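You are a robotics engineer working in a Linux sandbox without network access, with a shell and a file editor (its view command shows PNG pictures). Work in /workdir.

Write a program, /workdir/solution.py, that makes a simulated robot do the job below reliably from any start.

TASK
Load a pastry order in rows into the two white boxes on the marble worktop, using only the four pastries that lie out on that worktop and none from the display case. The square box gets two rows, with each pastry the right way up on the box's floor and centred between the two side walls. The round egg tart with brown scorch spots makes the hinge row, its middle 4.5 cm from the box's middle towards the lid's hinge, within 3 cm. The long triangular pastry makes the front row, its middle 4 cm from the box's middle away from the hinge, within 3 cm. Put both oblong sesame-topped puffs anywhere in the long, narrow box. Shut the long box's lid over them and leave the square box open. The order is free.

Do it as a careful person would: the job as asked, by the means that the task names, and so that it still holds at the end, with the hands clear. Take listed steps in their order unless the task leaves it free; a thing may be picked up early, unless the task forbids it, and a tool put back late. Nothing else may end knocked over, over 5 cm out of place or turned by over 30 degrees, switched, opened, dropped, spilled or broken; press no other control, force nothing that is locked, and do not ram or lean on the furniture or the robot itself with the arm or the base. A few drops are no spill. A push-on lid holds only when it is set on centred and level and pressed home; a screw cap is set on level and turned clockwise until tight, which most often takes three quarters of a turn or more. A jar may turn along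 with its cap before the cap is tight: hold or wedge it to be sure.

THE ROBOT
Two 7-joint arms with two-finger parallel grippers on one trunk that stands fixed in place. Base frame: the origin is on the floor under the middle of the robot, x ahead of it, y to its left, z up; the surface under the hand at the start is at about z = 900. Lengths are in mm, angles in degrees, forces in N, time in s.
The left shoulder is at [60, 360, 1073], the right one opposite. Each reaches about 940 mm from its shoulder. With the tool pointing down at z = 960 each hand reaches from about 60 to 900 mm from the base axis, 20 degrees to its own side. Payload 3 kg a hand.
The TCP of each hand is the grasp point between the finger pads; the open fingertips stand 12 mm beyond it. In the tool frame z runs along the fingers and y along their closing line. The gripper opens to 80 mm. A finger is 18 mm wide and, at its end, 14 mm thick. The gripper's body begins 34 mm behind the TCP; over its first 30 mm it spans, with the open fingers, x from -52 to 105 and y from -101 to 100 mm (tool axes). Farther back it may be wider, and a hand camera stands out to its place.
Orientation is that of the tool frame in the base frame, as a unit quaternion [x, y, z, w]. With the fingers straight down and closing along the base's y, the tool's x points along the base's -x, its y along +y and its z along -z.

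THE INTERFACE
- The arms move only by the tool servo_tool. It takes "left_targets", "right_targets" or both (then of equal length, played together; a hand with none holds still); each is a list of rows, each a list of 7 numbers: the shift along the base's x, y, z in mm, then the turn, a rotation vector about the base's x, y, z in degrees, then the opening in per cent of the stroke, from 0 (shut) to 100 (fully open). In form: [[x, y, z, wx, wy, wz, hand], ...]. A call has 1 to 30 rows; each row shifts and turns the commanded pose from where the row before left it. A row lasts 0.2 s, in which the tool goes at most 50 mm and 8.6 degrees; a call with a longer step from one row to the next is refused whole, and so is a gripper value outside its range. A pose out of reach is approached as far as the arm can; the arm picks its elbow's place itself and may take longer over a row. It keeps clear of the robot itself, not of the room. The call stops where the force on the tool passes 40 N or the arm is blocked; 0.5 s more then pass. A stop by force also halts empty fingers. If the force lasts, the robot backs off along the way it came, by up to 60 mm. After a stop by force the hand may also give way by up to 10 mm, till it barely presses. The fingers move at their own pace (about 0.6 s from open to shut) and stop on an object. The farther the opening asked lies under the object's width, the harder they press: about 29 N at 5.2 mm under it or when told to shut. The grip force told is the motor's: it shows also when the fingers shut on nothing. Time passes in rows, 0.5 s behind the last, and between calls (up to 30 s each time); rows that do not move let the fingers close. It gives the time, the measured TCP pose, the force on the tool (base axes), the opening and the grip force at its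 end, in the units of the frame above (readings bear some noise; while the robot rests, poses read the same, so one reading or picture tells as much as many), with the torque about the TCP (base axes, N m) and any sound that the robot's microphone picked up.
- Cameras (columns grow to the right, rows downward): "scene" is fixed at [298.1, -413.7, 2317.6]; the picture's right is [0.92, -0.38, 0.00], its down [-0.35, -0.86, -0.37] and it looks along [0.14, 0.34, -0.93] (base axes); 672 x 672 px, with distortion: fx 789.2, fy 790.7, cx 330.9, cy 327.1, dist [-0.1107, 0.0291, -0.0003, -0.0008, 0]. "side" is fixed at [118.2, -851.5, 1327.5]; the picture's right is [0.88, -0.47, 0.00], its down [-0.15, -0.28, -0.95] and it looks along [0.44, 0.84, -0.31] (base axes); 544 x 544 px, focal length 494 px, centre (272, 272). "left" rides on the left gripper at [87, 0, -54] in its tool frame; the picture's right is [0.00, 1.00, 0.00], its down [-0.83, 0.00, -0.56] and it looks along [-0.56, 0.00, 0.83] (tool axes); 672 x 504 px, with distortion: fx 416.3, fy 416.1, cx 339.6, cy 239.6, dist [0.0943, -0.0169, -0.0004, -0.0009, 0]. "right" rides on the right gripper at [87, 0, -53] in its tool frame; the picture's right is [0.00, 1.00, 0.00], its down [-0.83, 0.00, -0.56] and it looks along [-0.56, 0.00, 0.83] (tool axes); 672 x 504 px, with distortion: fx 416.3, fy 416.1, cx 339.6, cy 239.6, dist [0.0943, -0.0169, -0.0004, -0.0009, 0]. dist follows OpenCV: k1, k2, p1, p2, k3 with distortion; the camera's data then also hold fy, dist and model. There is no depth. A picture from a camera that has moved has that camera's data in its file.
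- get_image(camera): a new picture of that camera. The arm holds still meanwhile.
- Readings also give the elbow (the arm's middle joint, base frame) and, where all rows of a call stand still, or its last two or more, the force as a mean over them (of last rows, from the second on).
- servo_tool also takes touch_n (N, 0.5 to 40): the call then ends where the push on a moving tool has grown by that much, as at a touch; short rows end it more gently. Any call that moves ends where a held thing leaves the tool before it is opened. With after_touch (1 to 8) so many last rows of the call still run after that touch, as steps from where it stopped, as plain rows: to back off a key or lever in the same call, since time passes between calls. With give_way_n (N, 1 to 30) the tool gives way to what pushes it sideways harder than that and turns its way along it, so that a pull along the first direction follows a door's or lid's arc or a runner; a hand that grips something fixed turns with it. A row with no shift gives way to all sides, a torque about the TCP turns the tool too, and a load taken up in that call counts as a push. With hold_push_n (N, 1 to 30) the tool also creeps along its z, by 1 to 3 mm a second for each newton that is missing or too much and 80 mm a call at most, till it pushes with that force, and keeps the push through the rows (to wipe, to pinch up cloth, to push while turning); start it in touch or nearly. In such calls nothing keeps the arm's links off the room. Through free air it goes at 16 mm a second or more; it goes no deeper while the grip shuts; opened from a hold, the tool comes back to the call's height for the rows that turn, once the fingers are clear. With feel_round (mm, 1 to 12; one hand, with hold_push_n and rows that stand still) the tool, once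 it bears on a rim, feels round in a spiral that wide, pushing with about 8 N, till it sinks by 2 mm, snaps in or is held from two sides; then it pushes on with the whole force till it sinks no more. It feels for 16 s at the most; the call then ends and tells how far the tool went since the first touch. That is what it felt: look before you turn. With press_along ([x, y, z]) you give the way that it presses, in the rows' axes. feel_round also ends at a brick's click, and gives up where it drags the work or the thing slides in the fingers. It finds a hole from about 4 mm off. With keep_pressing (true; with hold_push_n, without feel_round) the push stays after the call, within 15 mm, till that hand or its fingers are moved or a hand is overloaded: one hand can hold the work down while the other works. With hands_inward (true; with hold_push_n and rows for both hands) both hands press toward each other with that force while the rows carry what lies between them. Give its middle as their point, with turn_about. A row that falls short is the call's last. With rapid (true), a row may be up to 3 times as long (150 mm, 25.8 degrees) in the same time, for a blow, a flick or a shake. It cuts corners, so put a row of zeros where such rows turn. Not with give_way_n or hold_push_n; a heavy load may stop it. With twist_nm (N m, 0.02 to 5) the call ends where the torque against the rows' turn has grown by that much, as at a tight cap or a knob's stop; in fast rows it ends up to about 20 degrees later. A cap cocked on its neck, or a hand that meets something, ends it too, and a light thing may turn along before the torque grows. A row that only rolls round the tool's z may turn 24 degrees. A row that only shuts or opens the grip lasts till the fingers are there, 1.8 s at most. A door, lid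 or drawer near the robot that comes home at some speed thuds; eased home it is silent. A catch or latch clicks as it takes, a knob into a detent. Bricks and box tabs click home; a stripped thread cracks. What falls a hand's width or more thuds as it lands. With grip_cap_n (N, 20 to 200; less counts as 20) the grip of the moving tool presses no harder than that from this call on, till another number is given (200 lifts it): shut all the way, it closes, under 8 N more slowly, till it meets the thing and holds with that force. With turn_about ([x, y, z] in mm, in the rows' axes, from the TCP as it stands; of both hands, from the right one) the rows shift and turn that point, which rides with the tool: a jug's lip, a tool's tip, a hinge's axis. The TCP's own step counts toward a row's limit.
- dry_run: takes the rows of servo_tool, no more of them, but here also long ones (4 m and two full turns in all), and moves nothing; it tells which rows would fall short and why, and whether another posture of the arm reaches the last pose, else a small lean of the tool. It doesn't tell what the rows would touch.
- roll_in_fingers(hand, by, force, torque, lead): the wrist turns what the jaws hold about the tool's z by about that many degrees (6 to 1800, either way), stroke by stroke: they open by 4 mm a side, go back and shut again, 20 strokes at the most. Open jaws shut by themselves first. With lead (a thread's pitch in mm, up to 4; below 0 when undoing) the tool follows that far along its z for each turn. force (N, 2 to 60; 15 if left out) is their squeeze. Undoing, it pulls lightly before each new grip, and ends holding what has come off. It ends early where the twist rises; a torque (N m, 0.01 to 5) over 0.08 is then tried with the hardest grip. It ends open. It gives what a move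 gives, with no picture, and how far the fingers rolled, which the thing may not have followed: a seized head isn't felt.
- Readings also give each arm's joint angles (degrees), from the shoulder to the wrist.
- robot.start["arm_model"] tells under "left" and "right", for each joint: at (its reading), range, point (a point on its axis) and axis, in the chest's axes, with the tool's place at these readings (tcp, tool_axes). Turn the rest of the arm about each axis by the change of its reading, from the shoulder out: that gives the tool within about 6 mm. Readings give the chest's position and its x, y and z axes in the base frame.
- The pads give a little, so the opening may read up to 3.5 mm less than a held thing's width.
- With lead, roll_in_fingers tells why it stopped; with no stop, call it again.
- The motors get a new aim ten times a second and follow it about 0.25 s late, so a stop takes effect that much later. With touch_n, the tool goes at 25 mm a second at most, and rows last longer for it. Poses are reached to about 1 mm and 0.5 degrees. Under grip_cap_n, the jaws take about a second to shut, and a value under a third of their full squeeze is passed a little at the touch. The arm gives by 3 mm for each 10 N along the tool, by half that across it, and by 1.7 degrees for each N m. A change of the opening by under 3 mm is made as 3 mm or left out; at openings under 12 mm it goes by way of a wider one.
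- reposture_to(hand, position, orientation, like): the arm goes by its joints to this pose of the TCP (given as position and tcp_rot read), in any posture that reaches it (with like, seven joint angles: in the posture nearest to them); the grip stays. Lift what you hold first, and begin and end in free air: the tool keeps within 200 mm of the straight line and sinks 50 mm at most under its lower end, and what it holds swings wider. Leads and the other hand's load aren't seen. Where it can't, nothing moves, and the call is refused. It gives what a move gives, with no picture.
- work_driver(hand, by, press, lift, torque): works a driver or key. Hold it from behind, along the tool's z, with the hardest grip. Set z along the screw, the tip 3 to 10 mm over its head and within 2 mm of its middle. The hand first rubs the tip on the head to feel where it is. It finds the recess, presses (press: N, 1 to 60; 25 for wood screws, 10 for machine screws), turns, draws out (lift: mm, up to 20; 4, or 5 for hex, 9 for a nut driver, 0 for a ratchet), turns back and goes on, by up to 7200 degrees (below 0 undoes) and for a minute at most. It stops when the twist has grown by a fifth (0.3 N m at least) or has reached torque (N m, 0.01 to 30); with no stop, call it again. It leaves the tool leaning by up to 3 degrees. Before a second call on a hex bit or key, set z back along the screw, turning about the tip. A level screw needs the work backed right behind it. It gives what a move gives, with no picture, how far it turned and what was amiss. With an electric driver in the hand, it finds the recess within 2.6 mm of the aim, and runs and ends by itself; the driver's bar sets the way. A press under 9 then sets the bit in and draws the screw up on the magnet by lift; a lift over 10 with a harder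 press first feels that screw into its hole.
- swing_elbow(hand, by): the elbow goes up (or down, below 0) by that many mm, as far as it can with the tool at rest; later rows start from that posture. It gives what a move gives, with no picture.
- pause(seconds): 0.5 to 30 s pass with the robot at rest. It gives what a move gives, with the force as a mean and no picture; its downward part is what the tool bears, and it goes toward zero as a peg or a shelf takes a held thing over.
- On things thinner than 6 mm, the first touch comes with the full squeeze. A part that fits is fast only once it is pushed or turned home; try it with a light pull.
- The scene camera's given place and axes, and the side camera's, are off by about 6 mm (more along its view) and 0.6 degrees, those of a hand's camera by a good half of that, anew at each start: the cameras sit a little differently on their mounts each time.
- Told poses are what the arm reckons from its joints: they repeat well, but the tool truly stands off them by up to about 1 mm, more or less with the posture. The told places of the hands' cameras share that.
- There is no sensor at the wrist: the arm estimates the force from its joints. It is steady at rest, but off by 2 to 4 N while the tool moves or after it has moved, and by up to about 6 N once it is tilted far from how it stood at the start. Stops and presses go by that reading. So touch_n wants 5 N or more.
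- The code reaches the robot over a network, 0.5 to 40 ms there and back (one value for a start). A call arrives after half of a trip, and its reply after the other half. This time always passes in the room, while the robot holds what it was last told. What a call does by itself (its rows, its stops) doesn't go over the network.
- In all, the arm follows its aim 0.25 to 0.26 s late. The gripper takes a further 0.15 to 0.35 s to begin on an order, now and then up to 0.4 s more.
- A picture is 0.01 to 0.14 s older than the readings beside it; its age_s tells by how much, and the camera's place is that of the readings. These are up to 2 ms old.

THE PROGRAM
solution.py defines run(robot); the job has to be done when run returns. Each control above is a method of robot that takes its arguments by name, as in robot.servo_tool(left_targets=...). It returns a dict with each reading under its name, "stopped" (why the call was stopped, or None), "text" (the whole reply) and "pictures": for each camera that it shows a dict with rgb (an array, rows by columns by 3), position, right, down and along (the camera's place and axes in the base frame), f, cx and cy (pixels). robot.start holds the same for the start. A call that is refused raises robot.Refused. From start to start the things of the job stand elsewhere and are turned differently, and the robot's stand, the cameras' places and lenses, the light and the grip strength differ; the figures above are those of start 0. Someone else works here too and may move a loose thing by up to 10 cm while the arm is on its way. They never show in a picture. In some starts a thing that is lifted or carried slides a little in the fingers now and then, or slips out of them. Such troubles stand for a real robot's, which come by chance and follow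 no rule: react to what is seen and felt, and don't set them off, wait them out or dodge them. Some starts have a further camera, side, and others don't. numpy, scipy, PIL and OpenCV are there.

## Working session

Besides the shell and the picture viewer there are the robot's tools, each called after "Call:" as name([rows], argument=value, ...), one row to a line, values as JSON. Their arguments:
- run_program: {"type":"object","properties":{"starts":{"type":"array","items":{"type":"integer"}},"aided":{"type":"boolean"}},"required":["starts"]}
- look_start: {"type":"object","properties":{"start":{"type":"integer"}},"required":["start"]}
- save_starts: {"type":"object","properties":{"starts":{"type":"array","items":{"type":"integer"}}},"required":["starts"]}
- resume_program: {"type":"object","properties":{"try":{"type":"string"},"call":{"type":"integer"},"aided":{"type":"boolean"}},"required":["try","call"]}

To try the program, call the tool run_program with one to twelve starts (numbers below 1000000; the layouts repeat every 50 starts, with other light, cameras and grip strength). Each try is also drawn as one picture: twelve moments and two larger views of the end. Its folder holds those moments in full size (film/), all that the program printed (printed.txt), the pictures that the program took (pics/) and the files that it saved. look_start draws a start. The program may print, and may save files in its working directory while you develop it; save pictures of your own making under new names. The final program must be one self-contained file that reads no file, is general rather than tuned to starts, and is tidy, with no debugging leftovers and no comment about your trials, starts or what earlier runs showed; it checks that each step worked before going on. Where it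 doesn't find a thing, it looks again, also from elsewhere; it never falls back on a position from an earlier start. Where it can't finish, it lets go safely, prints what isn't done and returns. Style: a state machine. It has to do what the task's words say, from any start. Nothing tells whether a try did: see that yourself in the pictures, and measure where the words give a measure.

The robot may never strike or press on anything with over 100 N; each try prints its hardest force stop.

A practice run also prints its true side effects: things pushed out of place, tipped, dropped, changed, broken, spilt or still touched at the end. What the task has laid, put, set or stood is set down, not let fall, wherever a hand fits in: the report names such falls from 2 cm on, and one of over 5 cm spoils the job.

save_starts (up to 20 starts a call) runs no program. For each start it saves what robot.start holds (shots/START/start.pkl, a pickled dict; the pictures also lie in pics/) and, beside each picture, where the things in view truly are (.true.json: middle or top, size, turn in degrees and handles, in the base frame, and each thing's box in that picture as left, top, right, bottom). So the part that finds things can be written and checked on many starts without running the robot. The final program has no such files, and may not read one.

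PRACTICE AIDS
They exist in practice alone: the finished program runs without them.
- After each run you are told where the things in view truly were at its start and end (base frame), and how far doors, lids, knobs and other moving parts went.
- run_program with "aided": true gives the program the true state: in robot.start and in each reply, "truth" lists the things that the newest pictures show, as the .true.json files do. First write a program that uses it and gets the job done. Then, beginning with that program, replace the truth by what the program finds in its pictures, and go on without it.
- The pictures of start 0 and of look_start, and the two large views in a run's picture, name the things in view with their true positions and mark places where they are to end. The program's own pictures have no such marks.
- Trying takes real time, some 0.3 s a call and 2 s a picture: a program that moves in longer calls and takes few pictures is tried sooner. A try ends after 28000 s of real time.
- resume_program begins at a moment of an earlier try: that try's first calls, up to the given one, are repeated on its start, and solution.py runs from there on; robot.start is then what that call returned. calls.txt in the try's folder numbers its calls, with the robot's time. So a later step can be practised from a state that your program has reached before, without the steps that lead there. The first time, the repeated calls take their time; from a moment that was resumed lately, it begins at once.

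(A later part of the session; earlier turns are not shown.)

```bash
cd /workdir && cat src/f_plan.py
```

```text
# ---------------------------------------------------------------- the worktop

class Load:
    """A pastry in the hand: its pose in the tool frame, and the pattern that it showed when gripped."""

    BLURS = (9.0, 2.5)

    def __init__(self, shape, place, view):
        self.shape = shape
        self.origin, self.axes = (np.r_[place[:2], TABLE] - view.tcp) @ view.axes, view.axes.T @ spin(UP, place[2])
        self.level = self.axes[:, 2]
        points = shape.facing(((view.eye - view.tcp) @ view.axes - self.origin) @ self.axes)
        self.points = points[view.shows(cv2.erode(view.baked, disc(12)), placed(points, place))]
        self.pattern = {blur: sample(view.detail(blur), view.pixel(placed(self.points, place))) for blur in self.BLURS}

    @property
    def tilt(self):
        return math.degrees(math.acos(min(1.0, self.level @ self.axes[:, 2])))

    def distance(self, points):
        points = (points - self.origin) @ self.axes
        half = self.shape.size[2] / 2
        return np.maximum(self.shape.beyond(points[:, :2]), abs(points[:, 2] - half) - half).min()

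    def track(self, view):
        """Follow the pastry's slide and tilt between the fingers. Tells whether it is still seen there."""
        details = {blur: view.detail(blur) for blur in self.BLURS}

        def moved(changes):
            turns = spin((0, 1, 0), changes[:, 3]) @ spin(UP, changes[:, 4])
            return changes[:, :3] + turns @ self.origin, turns @ self.axes

        def rate(changes, blur):
            origins, axes = moved(changes)
            pixels = view.pixel((self.points @ axes.transpose(0, 2, 1) + origins[:, None]) @ view.axes.T + view.tcp)
            seen, pattern = sample(details[blur], pixels), self.pattern[blur]
            return seen @ pattern / (norm(seen) * norm(pattern) + 1e-6) - abs(changes).sum(1) / 400

        coarse, fine = self.BLURS
        seeds = np.array(list(itertools.product(range(-16, 17, 2), (-2, 0, 2), range(0, 13, 2), range(-24, 25, 4), (0,))), float)
        change, _ = climb(lambda c: rate(c, coarse), seeds[rate(seeds, coarse).argmax()], [1, 1, 1, 2, 2], 2)
        change, rating = climb(lambda c: rate(c, fine), change, [0.4, 0.4, 0.4, 0.8, 0.8], 2)
        if rating > 0.4:
            (self.origin,), (self.axes,) = moved(change[None])
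        return rating > 0.4

    def pose_for(self, place, like):
        """The hand's pose, leaning like the given one, that sets the pastry down at a place."""
        pose = like.copy()
        if self.shape is not TART:
            pose[3] += wrap(place[2] - bearing(tool_axes(pose) @ self.axes[:, 0]), 180)
        middle = self.shape.size[2] / 2 * UP
        pose[:3] = np.r_[place[:2], TABLE + 1] + middle - tool_axes(pose) @ (self.origin + self.axes @ middle)
        pose[2] = max(pose[2], like[2])
        return pose


class Worktop:
    """What is known to be where, and the ways for a hand to move among it."""

    def __init__(self):
        self.square, self.long = Box("square box", 180, 180, 50, 115), Box("long box", 190, 100, 52, 98)
        self.boxes = (self.square, self.long)
        self.pastries = []
        self.clutter = np.zeros((0, 3))
        self.feet = np.zeros((0, 3))
        self.ahead = 0.0

    def find_wall(self, views):
        """Direction and distance of the wall, from the dark joint along its foot."""
        grid = level_grid(self.feet.min(0) - 100, self.feet.max(0) + 450, 4, 0)
        dark, looks = np.zeros((2, *grid.shape[:2]))
        for view in views:
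            seen = view.shows(view.free, grid)
            dark += seen * np.tanh(sample(cv2.morphologyEx(view.shade, cv2.MORPH_BLACKHAT, disc(5)), view.pixel(grid)) / 0.3)
            looks += seen
        lines = []
        for ahead in bearing(self.feet.min(0) + self.feet.max(0)) + np.arange(-40, 40, 0.4):
            front = (self.feet @ heading(ahead)).min()
            steps = np.maximum((grid @ heading(ahead) - front - 400) // 4, 0).astype(int).ravel()
            profile = np.bincount(steps, dark.ravel()) / (np.bincount(steps, looks.ravel()) + 300)
            contrast = profile[5:-4] - np.maximum(profile[1:-8], profile[9:])
            lines.append((contrast.max(), ahead, front + 422 + 4 * contrast.argmax()))
        return max(lines)[1:]

    def chart(self, views):
        """Note where there surely is worktop, what else stands on it, and the wall behind."""
        frames = [placed(box.wire(box.lid, 10)[0], box.place) for box in self.boxes]
        things = np.vstack([p.skin for p in self.pastries] + frames)
        self.feet = np.vstack([self.feet, things[things[:, 2] < TABLE + 5]])
        self.ahead, wall = self.find_wall(views)
        wall = max(wall - 15, (things @ heading(self.ahead)).max() + 60)
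        found = [placed(np.array([(wall, y, z) for y in range(-800, 800, 30) for z in range(0, 400, 30)]), (0, 0, self.ahead))]
        low, high = self.feet.min(0) - 300, self.feet.max(0) + 300
        found += [self.carve(views, [view.dark | view.baked for view in views], level_grid(low, high, 6, z), 3) for z in (30, 55, 80)]
        found += [self.carve(views, [view.red for view in views], level_grid(low, high, 6, z), 0) for z in (12, 26)]
        found = np.vstack(found)
        self.clutter = found[(KDTree(things).query(found)[0] > 15) & ~np.any([box.covers(found, 5) for box in self.boxes], axis=0)
                             & (found @ heading(self.ahead) > (self.feet @ heading(self.ahead)).min() - 40)]

    def carve(self, views, masks, grid, least):
        """The outline of the points that nearly all views show within their masks, less the known pastries."""
        points = grid.reshape(-1, 3)
        looks, hits = np.zeros((2, len(points)))
        for view, mask in zip(views, masks):
            mask = cv2.dilate(mask, disc(2))
            for pastry in self.pastries:
                cv2.fillConvexPoly(mask, cv2.convexHull(np.int32(view.pixel(pastry.skin).clip(-2000, 2000))), 0)
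            seen = view.shows(view.free, points) & ~self.hides(points, view.eye)
            looks += seen
            hits += seen & view.shows(mask, points)
        solid = cv2.morphologyEx(np.uint8(hits > 0.74 * looks).reshape(grid.shape[:2]), cv2.MORPH_OPEN, disc(least))
        return grid[solid > cv2.erode(solid, disc(1))]

    def hides(self, points, eye):
        return np.any([box.hides(points, eye) for box in self.boxes], axis=0)

    def supports(self, place, margin):
        """Whether a place lies, by a margin, within the strip of worktop on which things were seen."""
        feet, spot = (self.feet @ spin(UP, self.ahead))[:, :2], (np.r_[place[:2], 0] @ spin(UP, self.ahead))[:2]
        return (np.minimum(spot - feet.min(0), feet.max(0) - spot) + [0, 130]).min() > margin

    def obstacles(self, without=None):
        """Points of all that a hand must keep off, but for one pastry or for one box's lid."""
        parts = [self.clutter] + [p.skin for p in self.pastries if p is not without]
        return np.vstack(parts + [box.skin(box.panels(box.lid)[:4 if box is without else 6]) for box in self.boxes])

    def route(self, arm, goal, obstacles, load=None):
        """Poses that lead the hand to the goal in straight lines; a load stays low and over the worktop."""
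        ends = np.array([arm.aim, goal])
        own = np.maximum(arm.clearance(ends, arm.gap, obstacles, load), -8)

        def clear(poses):
            needed = (own - 2 + norm(poses[:, None, :3] - ends[:, :3]) / 12).min(1)
            return arm.clearance(poses, arm.gap, obstacles, load) >= np.minimum(needed, 16)

        asides = [0 * UP] + [far * heading(way + far) for way in range(0, 360, 60) for far in (90, 240)]
        nodes = [np.r_[(end[:3] + aside)[:2], z, other[3:]] for end, other, aside in itertools.product(ends, ends, asides)
                 for z in {max(end[2], TABLE + rise) for rise in (0, 110, 200, 280, 350)}]
        nodes = np.vstack([ends, np.array(nodes)[clear(np.array(nodes))]])
        costs = norm(nodes[:, None, :3] - nodes[:, :3]) + 1.5 * norm(nodes[:, None, 3:] - nodes[:, 3:]) + 60
        if load:
            risks = np.array([(node[2] - TABLE) / 200 + 3 * (not self.supports(node, 0)) for node in nodes])
            costs *= risks[:, None] + risks
        passed = set()
        for _ in range(1500):
            before = dijkstra(costs, indices=1, return_predecessors=True)[1]
            if before[0] < 0:
                break
            path = [0]
            while path[-1] != 1:
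                path.append(before[path[-1]])
            for a, b in zip(path, path[1:]):
                if (a, b) not in passed and not clear(between(nodes[[a, b]], 18, 8)[1:]).all():
                    costs[a, b] = costs[b, a] = np.inf
                    break
                passed.add((a, b))
            else:
                return nodes[path[1:]]
        raise Trouble(f"no free way for the {arm.hand} hand")

    def viewpoint(self, arms, points, distances, views, lowest):
        """The arm and pose that best show the points, from another side than the given views do."""
        middle, obstacles, options = points.mean(0), self.obstacles(), []
        for arm in arms:
            poses = np.array([(0, 0, 0, yaw, pitch, 0) for yaw in range(0, 360, 30) for pitch in (-15, 5, 25)], float)
            poses = np.array([arm.wound(shifted(pose, middle - tool_axes(pose) @ (CAMERA + GAZE * distance)))
                              for pose in poses for distance in distances])
            for pose in poses[(arm.clearance(poses, OPEN, obstacles) > 25) & (poses[:, 2] > lowest)]:
                axes = tool_axes(pose)
                eye = pose[:3] + axes @ CAMERA
                fresh = min([norm(axes @ GAZE - view.frame[2]) for view in views] + [0.6])
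                effort = norm(pose - arm.aim) / 4000 + norm(eye - middle) / 1000
                options.append((fresh - self.hides(points, eye).mean() - effort, arm, pose))
        if not options:
            raise Trouble("no place to look from")
        return max(options, key=lambda option: option[0])[1:]


# ---------------------------------------------------------------- plans

@dataclass(frozen=True)
class Grip:
    """Where the fingers go in a pastry's frame, their openings, and the heights and leans that will do."""
    x: float
    y: float
    turn: float
    wide: float
    holding: float
    release: float
    heights: tuple
    rolls: tuple = (0, -5, 5, -10, 10)
    lifts: bool = True
    pushes: bool = False
    wedges: bool = False

    @cached_property
    def holds(self):
        """(cost, (pitch, roll)), the surest hold first."""
        return sorted((abs(pitch) / 6 + abs(roll), (pitch, roll)) for pitch in PITCHES for roll in self.rolls)

    def pose(self, place, z, turn, hold):
        return np.r_[placed(np.array([[self.x, self.y, z]]), place)[0], place[2] + self.turn + turn, hold]


def pushing(shape, way, gap=34):
    """The grip in which the sides of both fingers touch a pastry to push it that way."""
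    faces = np.array([(9, side * (gap / 2 + y), 0) for side in (-1, 1) for y in (0, 12)]) @ spin(UP, -way)
    back = next(d for d in range(120, 0, -1) if shape.beyond((faces - d * heading(way))[:, :2]).min() < 0)
    return Grip(*(-back * heading(way))[:2], way, gap, gap, gap, (24, 30), rolls=(0,), lifts=False, pushes=True)


GRIPS = {SESAME: Grip(0, 0, 0, 50, 41.6, 52, (20, 23, 26), wedges=True),
         TART: Grip(0, 0, 0, 80, 66, 77, (22, 25, 28, 31), rolls=(0,)),
         TRIANGLE: Grip(-2, 0, 0, 80, 66.5, 77, (19, 22, 25, 28))}
PUSHES = {SESAME: [pushing(SESAME, way) for way in (90, -90)] + [pushing(SESAME, way, 20) for way in (0, 180)],
          TART: [pushing(TART, way) for way in range(0, 360, 45)],
          TRIANGLE: [pushing(TRIANGLE, way) for way in (90, -90)]}
CORNER_GRIPS = [Grip(side * 56, -26, -side * 20, 50, 20, 44, (14, 17), lifts=False) for side in (-1, 1)]
PITCHES = (0, -5, -9, -13, -18, -25, -33, 8, 16, 25, 33, 42, 52)
RUN_UP = 6.0


def way_out(pose, boxed=False):
    """The poses by which a hand rises from a pastry; it looks from the last of them."""
    return np.array([pose, shifted(pose, 30 * UP), shifted(pose, 30 * UP + 40 * (UP if boxed else -tool_axes(pose)[:, 2]))])


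def tightness(room):
    return np.where(room < 0.5, np.inf, np.maximum(9 - room, 0) ** 2 / 8)


@dataclass
class Stand:
    """A hand's pose at a pastry that lies at a place."""
    cost: float
    arm: Arm
    hold: tuple
    pose: np.ndarray
    place: np.ndarray


@dataclass
class Move:
    """A pastry's move, into its box (boxed) or to another place."""
    pastry: Pastry
    grip: Grip
    pick: Stand
    put: Stand
    boxed: bool


class Planner:
    """Finds the next move for one pastry."""

    def __init__(self, top, arms, pastry):
        self.top, self.arms, self.pastry, self.shape = top, arms, pastry, pastry.shape
        self.grip, self.obstacles = GRIPS[pastry.shape], top.obstacles(pastry)

    def targets(self):
        """Places in its box at which the pastry may be set down, each with a cost."""
        if self.shape is SESAME:
            box, options = self.top.long, [(side * x, 0, 90, abs(x - 37) / 4) for side in (-1, 1) for x in (37, 40, 33)]
        elif self.shape is TART:
            box, options = self.top.square, [(x, y, 90, abs(x) / 2 + (45 - y) / 3) for x in (0, -8, 8) for y in (45, 40, 35)]
        else:
            box, options = self.top.square, [(0, -21, turn, 0) for turn in (0, 180)]
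        return [(np.r_[box.at(x, y)[:2], box.place[2] + turn], cost) for x, y, turn, cost in options]

    def stand(self, arm, grip, hold, places, gap, boxed=False, near=None):
        """The cheapest way to stand at any of the places with this hold, or None."""
        turns = (0, 180) if grip is not GRIPS[TART] else (0, -15, 15, 180) if boxed else range(0, 360, 15)
        options = [(cost + (z - grip.heights[0]) / 2, arm.wound(grip.pose(place, z, turn, hold)), place)
                   for (place, cost), turn, z in itertools.product(places, turns, grip.heights[:None if boxed else 2])]
        if near is not None:
            options = [min(options, key=lambda option: norm(option[1] - near))]
        costs, poses, places = map(np.array, zip(*options))
        if norm(poses[:, :2] - arm.shoulder[:2]).min() > 880:
            return None
        room = arm.clearance(poses, gap, self.obstacles)
        costs = costs + np.array([arm.winding(pose) for pose in poses]) ** 4 + (30 - room) / 40
        best, limit = None, np.inf
        for i in np.argsort(costs + tightness(room)):
            if costs[i] + tightness(room[i]) >= limit:
                break
            cost = costs[i] + tightness(arm.clearance(between(way_out(poses[i], boxed), 14, 10), gap, self.obstacles).min())
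            if cost < limit:
                best, limit = Stand(cost, arm, hold, poses[i], places[i]), cost
        return best

    def pick(self, arm, grip, hold, near=None):
        place = self.pastry.place - grip.pushes * RUN_UP * heading(self.pastry.place[2] + grip.turn)
        return self.stand(arm, grip, hold, [(place, 0)], grip.wide, near=near)

    def put(self, arm, hold):
        return self.stand(arm, self.grip, hold, self.targets(), self.grip.release, boxed=True)

    def cheapest(self, grip, stand, spread):
        """What stand(arm, hold) gives for the holds that cost at most a spread more than each arm's best."""
        found = []
        for arm in self.arms:
            limit = np.inf
            for cost, hold in grip.holds:
                cost += 2 * self.pastry.failures[arm, hold]
                if cost < limit and (option := stand(arm, hold)):
                    option.cost += cost
                    limit = min(limit, option.cost + spread)
                    found.append(option)
        return sorted(found, key=lambda option: option.cost)

    @cached_property
    def puts(self):
        return self.cheapest(self.grip, self.put, 4)

    def direct(self):
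        """The move that brings the pastry into its box in one go, or None."""
        best, limit = None, np.inf
        for put in self.puts:
            if put.cost < limit and (pick := self.pick(put.arm, self.grip, put.hold)) and pick.cost + put.cost < limit:
                best, limit = Move(self.pastry, self.grip, pick, put, True), pick.cost + put.cost
        return best

    def slide(self, grip, pick, place, margin):
        """The move that slides the pastry straight to a place, or None if something is in the way."""
        turn = pick.pose[3] - pick.place[2] - grip.turn
        start, end = (grip.pose(p, pick.pose[2] - TABLE, turn, pick.hold) for p in (self.pastry.place, place))
        room = pick.arm.clearance(between([start, *way_out(end)], 12, 6), grip.release, self.obstacles).min()
        gaps = [self.elbow_room(p) for p in np.linspace(self.pastry.place, place, 12)]
        if room > 0.5 and min(gaps) > min(gaps[0] - 1, margin):
            return Move(self.pastry, grip, pick, Stand(float(tightness(room)), pick.arm, pick.hold, end, place), False)
        return None

    def elbow_room(self, place):
        low = self.obstacles[self.obstacles[:, 2] < TABLE + 40]
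        return self.shape.beyond(((low - np.r_[place[:2], 0]) @ spin(UP, place[2]))[:, :2]).min()

    def nudge(self, spot):
        """The move that pushes the pastry, which lies in its box, up to a spot; or None."""
        place = self.pastry.place
        way = spot - np.r_[place[:2], TABLE]
        grip = max(PUSHES[self.shape], key=lambda g: heading(place[2] + g.turn) @ way)
        picks = self.cheapest(grip, lambda arm, hold: self.pick(arm, grip, hold), 1)
        goal = np.r_[spot[:2], place[2] + wrap(self.top.square.place[2] - place[2], 180) * (self.shape is TRIANGLE)]
        return next(filter(None, (self.slide(grip, pick, goal, -3) for pick in picks)), None)

    def staging(self):
        """A move to a place on the worktop from where the pastry can go into its box, or None."""
        start = self.pastry.place
        puts = [put for arm in self.arms for put in [p for p in self.puts if p.arm is arm][:4]]
        grips = [self.grip] + PUSHES[self.shape] + CORNER_GRIPS * (self.shape is TRIANGLE)
        picks = [(grip, pick) for grip in grips
                 for pick in self.cheapest(grip, lambda arm, hold, g=grip: self.pick(arm, g, hold), 1)[:3]]
        steps = [(far / 40 + abs(turn) / 20, far * heading(start[2] + way) + turn * UP)
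                 for far in (25, 45, 70, 100, 130, 170, 220, 280) for way in range(0, 360, 15)
                 for turn in ((0,) if self.shape is TART else (0, -20, 20, -45, 45, 90))]
        best, limit = None, np.inf
        for cost, step in sorted(steps, key=lambda s: s[0]) if puts and picks else ():
            place = start + step
            if cost + min(p.cost for p in puts) + min(p.cost for _, p in picks) >= limit:
                break
            if not self.top.supports(place, 20) or self.elbow_room(place) < 12:
                continue
            onward = [(put, self.stand(put.arm, self.grip, put.hold, [(place, 0)], self.grip.wide + 10)) for put in puts]
            cost += min((put.cost + 3 * pick.cost for put, pick in onward if pick), default=np.inf)
            for grip, pick in picks:
                if cost + pick.cost >= limit or grip.pushes and abs(wrap(bearing(step) - start[2] - grip.turn)) > 16:
                    continue
                if grip.lifts:
                    put = self.stand(pick.arm, grip, pick.hold, [(place, 0)], grip.release)
                    move = put and Move(self.pastry, grip, pick, put, False)
                else:
                    move = abs(step[2]) < (1 if grip.pushes else 50) and self.slide(grip, pick, place, 4)
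                if move and (total := cost + pick.cost + move.put.cost + 2 * (not grip.lifts)) < limit:
                    best, limit = move, total
        return best
```

```bash
cd /workdir && cat src/g_job.py
```

```text
def plan_shutting(top, arms):
    """An arm and the poses in which its fingertips sweep the long box's lid down from behind."""
    box, options = top.long, []
    sweep = [(box.lid, 16, 45), (box.lid, 16, 0)] + [(angle, 1.5, 0) for angle in np.linspace(box.lid, 0, 11)]
    tips = np.array([box.hinge + np.array([0, -LID_LEVER, off]) @ spin((1, 0, 0), angle) + [0, 8, 10 + rise]
                     for angle, off, rise in sweep])
    obstacles = top.obstacles(box)
    for arm, along, turn, lean in itertools.product(arms, (0, -25, 25, -55, 55), (90, -90), (0, -15, 15, 30)):
        first = arm.wound(np.r_[box.at(along, 0), box.place[2] + turn, lean * turn / 90, 0])
        poses = np.array([np.r_[tip, first[3:]] for tip in placed(tips + [along, 0, 0], box.place)])
        room = arm.clearance(poses, LID_GAP, obstacles)
        cost = tightness(room[:-2].min() - 4) + tightness(room.min() + 8) + abs(along) / 20 + abs(lean) / 10
        options.append((cost + arm.winding(first) ** 2 + norm(first[:3] - arm.shoulder) / 500, arm, poses))
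    cost, arm, poses = min(options, key=lambda option: option[0])
    if cost == np.inf:
        raise Trouble("no room for a hand behind the long box's lid")
    return arm, poses


# ---------------------------------------------------------------- the job

ORDER = (SESAME, SESAME, TRIANGLE, TART)
ROWS = {TART: 45.0, TRIANGLE: -42.0}
LID_LEVER, LID_GAP, LID_SHUT = 88.0, 34.0, 4
BRISK, GENTLE = 90.0, 35.0


class State(Enum):
    SURVEY = auto()
    MEASURE = auto()
    CHOOSE = auto()
    APPROACH = auto()
    GRIP = auto()
    SLIDE = auto()
    CARRY = auto()
    SET_DOWN = auto()
    PUT_BACK = auto()
    RELEASE = auto()
    LOCATE = auto()
    SHUT = auto()
    CHECK = auto()
    RECOVER = auto()
    FINISH = auto()
    END = auto()


PATIENCE = {State.SURVEY: 5, State.CHOOSE: 40, State.CHECK: 4, State.RECOVER: 8}


class Job:
    """The state machine. Each state is a method that does one step, checks it and names the next state."""

    def __init__(self, robot):
        self.robot, self.top = robot, Worktop()
        self.arms = [Arm(robot, hand) for hand in HANDS]
        self.views, self.visits = [], Counter()
        self.move = self.load = self.failed = None

    def run(self):
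        state = State.SURVEY
        while state is not State.END:
            self.visits[state] += 1
            if self.visits[state] > PATIENCE.get(state, math.inf):
                state = State.FINISH
            try:
                state = getattr(self, state.name.lower())()
            except (Trouble, self.robot.Refused) as trouble:
                print(f"{state.name}: {trouble}")
                self.failed, state = state, State.RECOVER

    # ------------------------------------------------------------ moving

    def park(self, arm):
        if norm(arm.aim - arm.lookout(45)) > 20:
            if self.top.pastries:
                self.travel(arm, arm.lookout(45), alone=False)
            else:
                arm.swing(arm.lookout(45))

    def travel(self, arm, goal, alone=True):
        for other in self.arms:
            if alone and other is not arm:
                self.park(other)
        obstacles = self.top.obstacles(self.load and self.move.pastry)
        way = [arm.aim, *self.top.route(arm, goal, obstacles, self.load)]
        arm.swing(*between(way, 150, 90)[1:])

    def withdraw(self):
        """Set down what is held right where the hand is, and take both hands up out of the way."""
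        if self.load:
            arm, self.load = self.move.pick.arm, None
            with suppress(self.robot.Refused):
                arm.lower(at_height(arm.aim, self.move.pick.pose[2]), GENTLE)
                arm.jaws(self.move.grip.release)
            self.move.pastry.place = np.r_[arm.tcp[:2], self.move.pastry.place[2]]
        for arm in self.arms:
            with suppress(Trouble, self.robot.Refused):
                if arm.tcp[2] < TABLE + 65:
                    arm.follow(way_out(arm.aim)[2], GENTLE, 2 * TOUCH)
                self.park(arm)

    def wedge(self, arm, gap, pose):
        """Ease the set jaws down the pastry's sides, which presses it less than closing them on it."""
        if not arm.lower(at_height(pose, TABLE + 34), GENTLE):
            return False
        arm.jaws(gap + 3.2)
        arm.go(at_height(pose, TABLE + 44), GENTLE)
        arm.jaws(gap)
        arm.asked += 1.0  # Too small a change to move the jaws; it keeps them from clamping once they touch.
        return arm.sink(pose[2])

    def setback(self, state):
        """Note that the move failed, so that the next plan prefers another hold."""
        self.move.pastry.failures[self.move.pick.arm, self.move.pick.hold] += 1
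        return state

    # ------------------------------------------------------------ looking

    def inspect(self, points, distances, views, lowest=TABLE):
        arm, pose = self.top.viewpoint(self.arms, points, distances, views, lowest)
        self.travel(arm, pose)
        arm.jaws(OPEN)
        return arm.look()

    def go_round(self, box, distances, lowest=TABLE):
        views = []
        for _ in range(3):
            views.append(self.inspect(placed(box.wire(0, 15)[0], box.place), distances, views, lowest))
        return views

    def measure_box(self, box, distances, lowest=TABLE):
        """Update a box's place, and that of its contents, from new views all round it. Gives the views."""
        views, others = self.go_round(box, distances, lowest), [b for b in self.top.boxes if b is not box]
        place, rating = box.fit(views, box.place, others)
        if rating < 0.35:
            place, rating = box.search(views, box.place - 250, box.place + 250, others)
        if rating < 0.25:
            raise Trouble(f"the {box.name} is not in sight")
        for pastry in self.top.pastries:
            if box.covers(np.r_[pastry.place[:2], TABLE], -15):
                spot = placed(box.local(np.r_[pastry.place[:2], TABLE])[None], place)[0]
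                pastry.place = np.r_[spot[:2], pastry.place[2] + wrap(place[2] - box.place[2])]
        box.place = place
        return views

    def in_place(self, box, view):
        """Whether a view shows the box where it is thought to be."""
        place, rating = box.fit([view], box.place, [b for b in self.top.boxes if b is not box])
        return rating > 0.25 and norm((place - box.place) * [1, 1, 2]) < 6

    def sight(self, pastry, view, within):
        """Update the pastry's place from a view. Tells whether it was there to be seen."""
        others = [p.place for p in self.top.pastries if p is not pastry]
        fits = [s.fit(pastry.shape, pastry.place, within) for s in silhouettes(view, self.top.boxes)]
        fits = [(place, rating) for place, rating in fits
                if rating > 0.35 and all(math.dist(place[:2], other[:2]) > 30 for other in others)]
        if fits:
            place, _ = max(fits, key=lambda fit: fit[1])
            turn = 0 if pastry.shape is TART else wrap(place[2] - pastry.place[2], pastry.shape.symmetry)
            pastry.place = np.r_[place[:2], pastry.place[2] + turn]
        return bool(fits)

    def take_stock(self):
        """Find the pastries and the clutter in the views; what lies under the shut lid stays as it is."""
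        covered = [p for p in self.top.pastries if self.lid_is_shut() and p.shape is SESAME]
        self.top.pastries = covered + find_pastries(self.views, self.top.boxes, ORDER[len(covered):])
        self.top.chart(self.views)

    def holds_well(self, view):
        return self.load.track(view) and self.load.tilt < 14 and self.load.origin @ -self.load.level < 32

    # ------------------------------------------------------------ progress

    def box_for(self, pastry):
        return self.top.long if pastry.shape is SESAME else self.top.square

    def inside(self, pastry):
        return self.box_for(pastry).covers(np.r_[pastry.place[:2], TABLE], -15)

    def packed(self, pastry, within=None):
        if pastry.shape is SESAME:
            return self.inside(pastry)
        off = math.dist(pastry.place[:2], self.top.square.at(0, ROWS[pastry.shape])[:2])
        return off < (within or (18 if pastry.shape is TART else 11))

    def lid_is_shut(self):
        return self.top.long.lid <= LID_SHUT

    def plan(self, pastries):
        """The next move for any of some pastries of one kind, or None."""
        planners = [Planner(self.top, self.arms, pastry) for pastry in pastries]
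        nudges = (planner.nudge(self.top.square.at(0, ROWS[planner.shape])) for planner in planners if self.inside(planner.pastry))
        return (next(filter(None, nudges), None)
                or min(filter(None, map(Planner.direct, planners)), key=lambda m: m.pick.cost + m.put.cost, default=None)
                or next(filter(None, map(Planner.staging, planners)), None))

    # ------------------------------------------------------------ states

    def survey(self):
        """Look over the whole worktop from high up with both hands' cameras."""
        self.views, turn = [], 7 * (self.visits[State.SURVEY] - 1)
        for arm in self.arms:
            self.park(arm)
            arm.jaws(OPEN)
        for arm in self.arms:
            views = [arm.look_from(arm.lookout(angle + turn)) for angle in (-35, -5, 25, 55, 80 - turn)]
            arm.swing(arm.lookout(45))
            if not arm.mount.any():
                arm.mount[:] = calibrate(views[:3])[0]
            self.views += views
        places = np.array([p.place[:2] for p in find_pastries(self.views, (), ORDER) + self.top.pastries])
        if len(places) == 0:
            raise Trouble("no pastry in sight")
        for arm in self.arms:
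            poses = [arm.lookout(angle + turn, from_behind=True) for angle in (-35, -10, 15, 40, 65)]
            self.views += [arm.look_from(pose) for pose in poses if norm(places - pose[:2]).min() < 300]
            arm.swing(arm.lookout(45))
        for i, box in enumerate(self.top.boxes[:1 if self.lid_is_shut() else 2]):
            place, _ = box.search(self.views, places.min(0) - 250, places.max(0) + 350, self.top.boxes[:i])
            if place is None:
                raise Trouble(f"the {box.name} is not in sight")
            box.place = place
        self.take_stock()
        return State.MEASURE

    def measure(self):
        """Take a closer look at the open boxes, and count the pastries."""
        for box in self.top.boxes[:1 if self.lid_is_shut() else 2]:
            self.views += self.measure_box(box, (300, 380), lowest=TABLE + 250)
        self.take_stock()
        return State.CHOOSE if len(self.top.pastries) == len(ORDER) or self.visits[State.SURVEY] > 2 else State.SURVEY

    def choose(self):
        """Plan the next step: the puffs, the lid over them, the front row, and then the hinge row."""
        puffs = sum(pastry.shape is SESAME and self.packed(pastry) for pastry in self.top.pastries)
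        if puffs == ORDER.count(SESAME) and not self.lid_is_shut() and self.visits[State.SHUT] < 3:
            return State.SHUT
        for shape in dict.fromkeys(ORDER):
            self.move = self.plan([p for p in self.top.pastries
                                   if p.shape is shape and not self.packed(p) and sum(p.failures.values()) < 8])
            if self.move:
                return State.APPROACH
        return State.CHECK

    def approach(self):
        """Come down over the pastry in stages, each time looking whether it is where the hand is going."""
        move, arm, stage = self.move, self.move.pick.arm, 2
        planner = Planner(self.top, self.arms, move.pastry)
        self.travel(arm, way_out(move.pick.pose)[stage])
        arm.jaws(move.grip.wide)
        for _ in range(8):
            before = move.pick.pose
            seen = self.sight(move.pastry, arm.look(), 110 if stage == 2 else 20)
            pick = seen and planner.pick(arm, move.grip, move.pick.hold, near=before)
            if not pick or norm(pick.pose - before) > (25 if stage == 2 else 8):
                arm.go(way_out(before)[2], BRISK)
                return self.setback(State.CHOOSE if seen else State.LOCATE)
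            move.pick = pick
            stage -= norm(pick.pose - before) < 3 * stage
            arm.go(way_out(pick.pose)[max(stage, 1)], BRISK)
            if stage == 0:
                return State.GRIP
        raise Trouble(f"the {move.pastry.shape.name} does not stay in one place")

    def grip(self):
        """Bring the fingers onto the pastry, and note how it looks between them."""
        move, arm = self.move, self.move.pick.arm
        if not (self.wedge(arm, move.grip.holding, move.pick.pose) if move.grip.wedges else arm.lower(move.pick.pose, GENTLE)):
            return self.setback(State.RELEASE)
        if not move.grip.wedges:
            arm.jaws(move.grip.holding, 2.0)
        if not move.grip.lifts:
            return State.SLIDE
        # The jaws centre what they grip.
        place, across = move.pastry.place, heading(arm.pose[3] + 90)
        move.pastry.place = place + across * ((arm.tcp - place) @ across)
        self.load = Load(move.pastry.shape, move.pastry.place, arm.look())
        return State.CARRY

    def slide(self):
        """Push or draw the pastry along without lifting it."""
        move, arm = self.move, self.move.pick.arm
        arrived = arm.lower(move.put.pose, GENTLE)
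        move.pastry.place = move.put.place
        if move.grip.pushes:
            arm.go(shifted(arm.aim, -RUN_UP * heading(move.put.place[2] + move.grip.turn)), GENTLE)
        return State.RELEASE if arrived else self.setback(State.RELEASE)

    def carry(self):
        """Lift the pastry, see that it comes along, and take it to over its new place."""
        move, arm = self.move, self.move.pick.arm
        for pose in (shifted(move.pick.pose, 16 * UP), way_out(move.pick.pose)[2]):
            arm.go(pose, GENTLE * 1.5)
            if not self.holds_well(arm.look()):
                return State.PUT_BACK
        self.travel(arm, way_out(move.put.pose, move.boxed)[2])
        return State.SET_DOWN

    def set_down(self):
        """Lower the pastry onto its place, allowing for how it now sits between the fingers."""
        move, arm = self.move, self.move.pick.arm
        if not self.holds_well(arm.look()):
            return State.PUT_BACK
        pose = self.load.pose_for(move.put.place, move.put.pose)
        arm.go(at_height(pose, arm.aim[2]), GENTLE)
        if not arm.lower(pose, GENTLE):
            arm.go(way_out(pose, move.boxed)[2], GENTLE)
            return State.PUT_BACK
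        move.pastry.place = move.put.place
        return State.RELEASE

    def put_back(self):
        """Bring a pastry that sits badly in the jaws back to where it was taken from."""
        move, arm = self.move, self.move.pick.arm
        if arm.pinch() < 0.33:
            self.load = None
            return self.setback(State.LOCATE)
        if math.dist(arm.tcp[:2], move.pick.pose[:2]) > 5:
            self.travel(arm, way_out(move.pick.pose)[1])
        arm.lower(shifted(move.pick.pose, 4 * UP), GENTLE / 2)
        return self.setback(State.RELEASE)

    def release(self):
        move, arm = self.move, self.move.pick.arm
        arm.jaws(move.grip.release)
        self.load = None
        for pose in way_out(arm.aim, self.inside(move.pastry))[1:]:
            arm.go(pose, BRISK)
        return State.LOCATE

    def locate(self):
        """See where the pastry lies now, from up to three sides, and whether its box has stayed put."""
        pastry, box, views = self.move.pastry, self.box_for(self.move.pastry), []
        for distances in ((200, 260), (300, 380), (300, 380)):
            views.append(self.inspect(pastry.skin, distances, views))
            if self.sight(pastry, views[-1], 130):
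                if self.inside(pastry) and not self.in_place(box, views[-1]):
                    self.sight(pastry, self.measure_box(box, (260, 320))[-1], 30)
                return State.CHOOSE
        return State.SURVEY

    def shut(self):
        """Sweep the long box's lid down with the fingertips, and see how far it went."""
        box = self.top.long
        if self.visits[State.SHUT] == 1:
            self.measure_box(box, (220, 280))
        arm, poses = plan_shutting(self.top, self.arms)
        self.travel(arm, poses[0])
        arm.jaws(LID_GAP)
        for pose, speed in zip(poses[1:], [GENTLE] * (len(poses) - 2) + [8]):
            if arm.follow(pose, speed, TOUCH + 3 * self.visits[State.SHUT]):
                break
        arm.go(shifted(arm.aim, 50 * UP), BRISK)
        angle = box.lid_angle(self.go_round(box, (220, 280)))
        box.lid = box.lid if angle is None else angle
        return State.CHOOSE

    def check(self):
        """Measure both rows in the square box once more."""
        rows = [p for p in self.top.pastries if p.shape in ROWS and self.packed(p)]
        views = self.measure_box(self.top.square, (260, 320))
        for pastry in rows:
            clearest = sorted(views, key=lambda view: self.top.hides(pastry.skin, view.eye).mean())
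            if not any(self.sight(pastry, view, 60) for view in clearest):
                return State.SURVEY
        return State.FINISH if all(map(self.packed, rows)) else State.CHOOSE

    def recover(self):
        """After a fault, put back what is held, clear the hands and look at everything afresh."""
        if self.load and self.failed is not State.PUT_BACK:
            return State.PUT_BACK
        self.withdraw()
        return State.SURVEY

    def finish(self):
        self.withdraw()
        undone = Counter(ORDER) - Counter(p.shape for p in self.top.pastries if self.packed(p, within=28))
        for shape, count in undone.items():
            print(f"Not done: {count} {shape.name} not in its place.")
        if not self.lid_is_shut():
            print("Not done: the long box's lid is not shut.")
        return State.END


def run(robot):
    Job(robot).run()
```

```bash
cd /workdir; ls dev; cat dev/mk; cat dev/wrap.py 2>/dev/null | head -120
```

```text
cam.py
env.py
g1.py
g2.py
g3.py
g4.py
kin.py
layouts.py
lg
list.py
logs.py
m1.png
m2.png
mk
mont.py
ortho.py
pad.py
plans.py
quiet.py
rep.py
see.py
sub.py
t_chart.py
tune.py
tune2.py
wrap.py
x1.py
x10.py
x2.py
x3.py
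x4.py
x5.py
x6.py
x7.py
x8.py
x9.py
xf.py
xlib.py
#!/bin/sh
# usage: dev/mk ["python overrides"]  -> solution.py with dev wrapper ; dev/mk final -> clean
cd /workdir
if [ "$1" = final ]; then cat src/*.py > solution.py; else cat src/*.py dev/wrap.py > solution.py; printf 'QUICK=USE_TRUTH=False\nEXTRA_LOOKS=()\n%s\n' "$1" >> solution.py; fi
cd /tmp && python -c "exec(open('/workdir/solution.py').read())" && echo built


# ================= dev wrapper
import builtins as _b,pickle as _pk,time as _t,traceback as _tb,sys as _sys
np.set_printoptions(precision=1,suppress=True,linewidth=200)
_log=open('out.txt','w')
def print(*a,**k): _b.print(*a,**k,file=_log,flush=True)
_D=dict(state='',views=[],truth=None,job=None,t=0)
_N={SESAME:'sesame pork puff',TART:'portuguese egg tart',TRIANGLE:'curry puff','square box':'four-tart box','long box':'long puff box'}
def _true(key,near):
    T=[t for t in (_D['truth'] or []) if t['name']==_N[key]]
    if not T: return None
    t=min(T,key=lambda t:math.dist(t.get('centre',t.get('top'))[:2],near[:2]))
    c=t.get('centre',t.get('top'));return np.array([c[0],c[1],t['yaw'],c[2],t.get('tilt',0)],float)
def _err(key,place):
    t=_true(key,place)
    if t is None: return '?'
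    e=place-t[:3];e[2]=0 if key is TART else wrap(e[2],180 if key is SESAME else 360);return f'err {e} z {t[3]:.0f} tilt {t[4]:.0f}'
def _patch(cls,name):
    old=getattr(cls,name)
    def deco(f):
        setattr(cls,name,lambda self,*a,**k:f(old,self,*a,**k))
    return deco
@_patch(Arm,'look')
def _(old,self):
    r=self.robot.get_image(camera=self.hand);p=r['pictures'][self.hand];_D['truth']=r.get('truth')
    q={k:v for k,v in p.items() if k!='rgb'}
    _D['views'].append(dict(n=_D['n'],hand=self.hand,pic=q,tcp=self.tcp,axes=self.axes,gap=self.gap,mount=self.mount,truth=_D['truth'],tag=_D['state']))
    return View(p,self.tcp,self.axes,self.gap,self.mount)
@_patch(Arm,'note')
def _(old,self,reply):
    old(self,reply);self.reply=reply;_D['t']=reply['time_s']
    if reply.get('stopped'): print('    STOP',reply['stopped'][:90])
    if 'ound:' in reply.get('text','') or 'thud' in reply.get('text',''): print('    SOUND',[l for l in reply['text'].split('\n') if 'ound' in l or 'thud' in l])
@_patch(Arm,'follow')
def _(old,self,goal,*a,**k):
    r=old(self,goal,*a,**k);e=self.pose-goal
    print(f"    >{_D['n']} {self.hand[0]} {np.round(goal).astype(int).tolist()} off {norm(e[:3]):.1f} {norm(e[3:]):.1f} el {norm(self.chain(self.solve(self.pose[None])[0])[2][0,3]-self.reply[self.hand+'_elbow']):.0f} F {np.array(self.reply[self.hand+'_ft_force'])} gap {self.gap} sq {self.squeeze}")
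    if EXTRA_LOOKS and _D['state'] in EXTRA_LOOKS and _D['truth'] is not None and a[0]<60:
        self.look();print('      truth',[(t['name'][:6],t.get('centre'),t.get('yaw',t.get('now')),t.get('tilt')) for t in _D['truth'] if 'centre' in t and math.dist(t['centre'][:2],self.tcp[:2])<110])
    return r
@_patch(Arm,'swing')
def _(old,self,*poses):
    t=_D['t'];old(self,*poses);e=self.pose-poses[-1]
    if _D['state'] not in('survey','measure'): print(f"    ~{_D['n']} {self.hand[0]} {np.round(poses[-1]).astype(int).tolist()} n {len(poses)} top {max(p[2] for p in poses):.0f} off {norm(e[:3]):.1f} {norm(e[3:]):.1f} {_D['t']-t:.0f}s gap {self.gap} sq {self.squeeze}")
@_patch(Job,'survey')
def _(old,self):
    if not QUICK or self.top.pastries: return old(self)
    T=self.robot.start['truth'];_D['truth']=T
    for b in self.top.boxes: b.place=_true(b.name,[0,0])[:3]
    for arm in self.arms:
        arm.mount[:]=calibrate([arm.look_from(arm.lookout(a)) for a in(15,45)])[0]
    self.top.pastries=[Pastry(k,np.array([*t['centre'][:2],t['yaw']],float)) for k in(SESAME,TART,TRIANGLE) for t in T if t['name']==_N[k]]
    w=self.top;a=wrap(w.pastries[-1].place[2]+90,180);w.find_wall=lambda v:(a,(w.feet@heading(a)).min()+560);w.chart([]);del w.find_wall;return State.CHOOSE
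@_patch(Job,'sight')
def _(old,self,pastry,view,*a,**k):
    r=old(self,pastry,view,*a,**k)
    rt=max([s.rate(pastry.shape,np.r_[pastry.place[:2],TABLE][None],spin(UP,pastry.place[2])[None])[0] for s in silhouettes(view,self.top.boxes) if len(s.rays)]+[0])
    print(f"  sight #{_D['n']}",pastry.shape.name[:3],r,f'{rt:.2f}',pastry.place,_err(pastry.shape,pastry.place))
    t=_true(pastry.shape,pastry.place)
    if USE_TRUTH and t is not None and math.dist(t[:2],pastry.place[:2])<40:
        pastry.place=np.r_[t[:2],pastry.place[2]+(0 if pastry.shape is TART else wrap(t[2]-pastry.place[2],pastry.shape.symmetry))];r=True
    return r
@_patch(Load,'track')
def _(old,self,view,*a,**k):
    r=old(self,view,*a,**k);c=view.tcp+view.axes@(self.origin+self.axes@(self.shape.size[2]/2*UP));A=view.axes@self.axes
    print(f"  track #{_D['n']}",r,f"{_D['climb']:.2f} z {c[2]:.0f} tilt {np.degrees(np.arccos(min(1,A[2,2]))):.0f}",_err(self.shape,np.r_[c[:2],bearing(A[:,0])]))
    return r
@_patch(Job,'measure_box')
def _(old,self,box,*a,**k):
    b=box.place.copy();r=old(self,box,*a,**k)
    print(f"  box #{_D['n']}",box.name,f"{_D['climb']:.2f}",box.place,'lid',box.lid,'changed',box.place-b,_err(box.name,box.place),[t['now'] for t in _D['truth'] or [] if t['name']==_N[box.name]+' lid']);return r
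_climb=climb
def climb(*a):
    r=_climb(*a);_D['climb']=r[1];_D['best']=r[0];return r
@_patch(Job,'in_place')
def _(old,self,box,view):
    r=old(self,box,view);print(f"  in_place #{_D['n']}",r,f"{_D['climb']:.2f}",_D['best']-box.place,_err(box.name,box.place));return r
@_patch(Box,'lid_angle')
def _(old,self,views):
    r=old(self,views);print(f"  lid #{_D['n']}",r,[t['now'] for t in _D['truth'] or [] if t['name']==_N[self.name]+' lid'],_err(self.name,self.place));return r
@_patch(Arm,'sink')
def _(old,self,z):
    r=old(self,z);print(f"    sink #{_D['n']}",r,self.tcp[2],self.gap,self.squeeze);return r
@_patch(Arm,'pinch')
def _(old,self):
    r=old(self);print(f"  pinch {r:.2f} gap",self.gap);return r
def _state(name):
    @_patch(Job,name)
    def _(old,self):
        _D['state']=name;t0=_t.process_time();print(name.upper(),f"call {_D['n']} t={_D['t']:.0f}")
        r=old(self)
        if name=='choose' and r is State.APPROACH:
            m=self.move;print('  move',m.pastry.shape.name,'boxed' if m.boxed else 'LIFT' if m.grip.lifts else 'PUSH' if m.grip.pushes else 'DRAG',m.pick.arm.hand,m.pick.hold,f'cost {m.pick.cost:.1f} {m.put.cost:.1f}',m.pastry.place,'->',m.put.place,f'cpu {_t.process_time()-t0:.0f}')
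        if name in('survey','measure'): print('  found',[(p.shape.name[:3],p.place.round().tolist()) for p in self.top.pastries],[b.place for b in self.top.boxes],len(self.top.clutter),[a.mount for a in self.arms],f'cpu {_t.process_time()-t0:.0f}')
        return r
for _s in State:
    if hasattr(Job,_s.name.lower()): _state(_s.name.lower())
class _Count:
    def __init__(s,r): s._r=r;s.start=r.start;s.Refused=r.Refused;_D['n']=0
    def __getattr__(s,n):
        def f(**k):
            _D['n']+=1
            try: return getattr(s._r,n)(**k)
            except s.Refused: _D['n']-=REFUSED_UNCOUNTED;raise
        return f
REFUSED_UNCOUNTED=0
_run=run
def run(robot):
    try: _run(_Count(robot))
    except Exception: print(_tb.format_exc());_b.print('EXCEPTION')
    finally:
        print('END calls',_D['n'],'t',_D['t'],'cpu',_t.process_time());_pk.dump(_D['views'],open('views.pkl','wb'))
```

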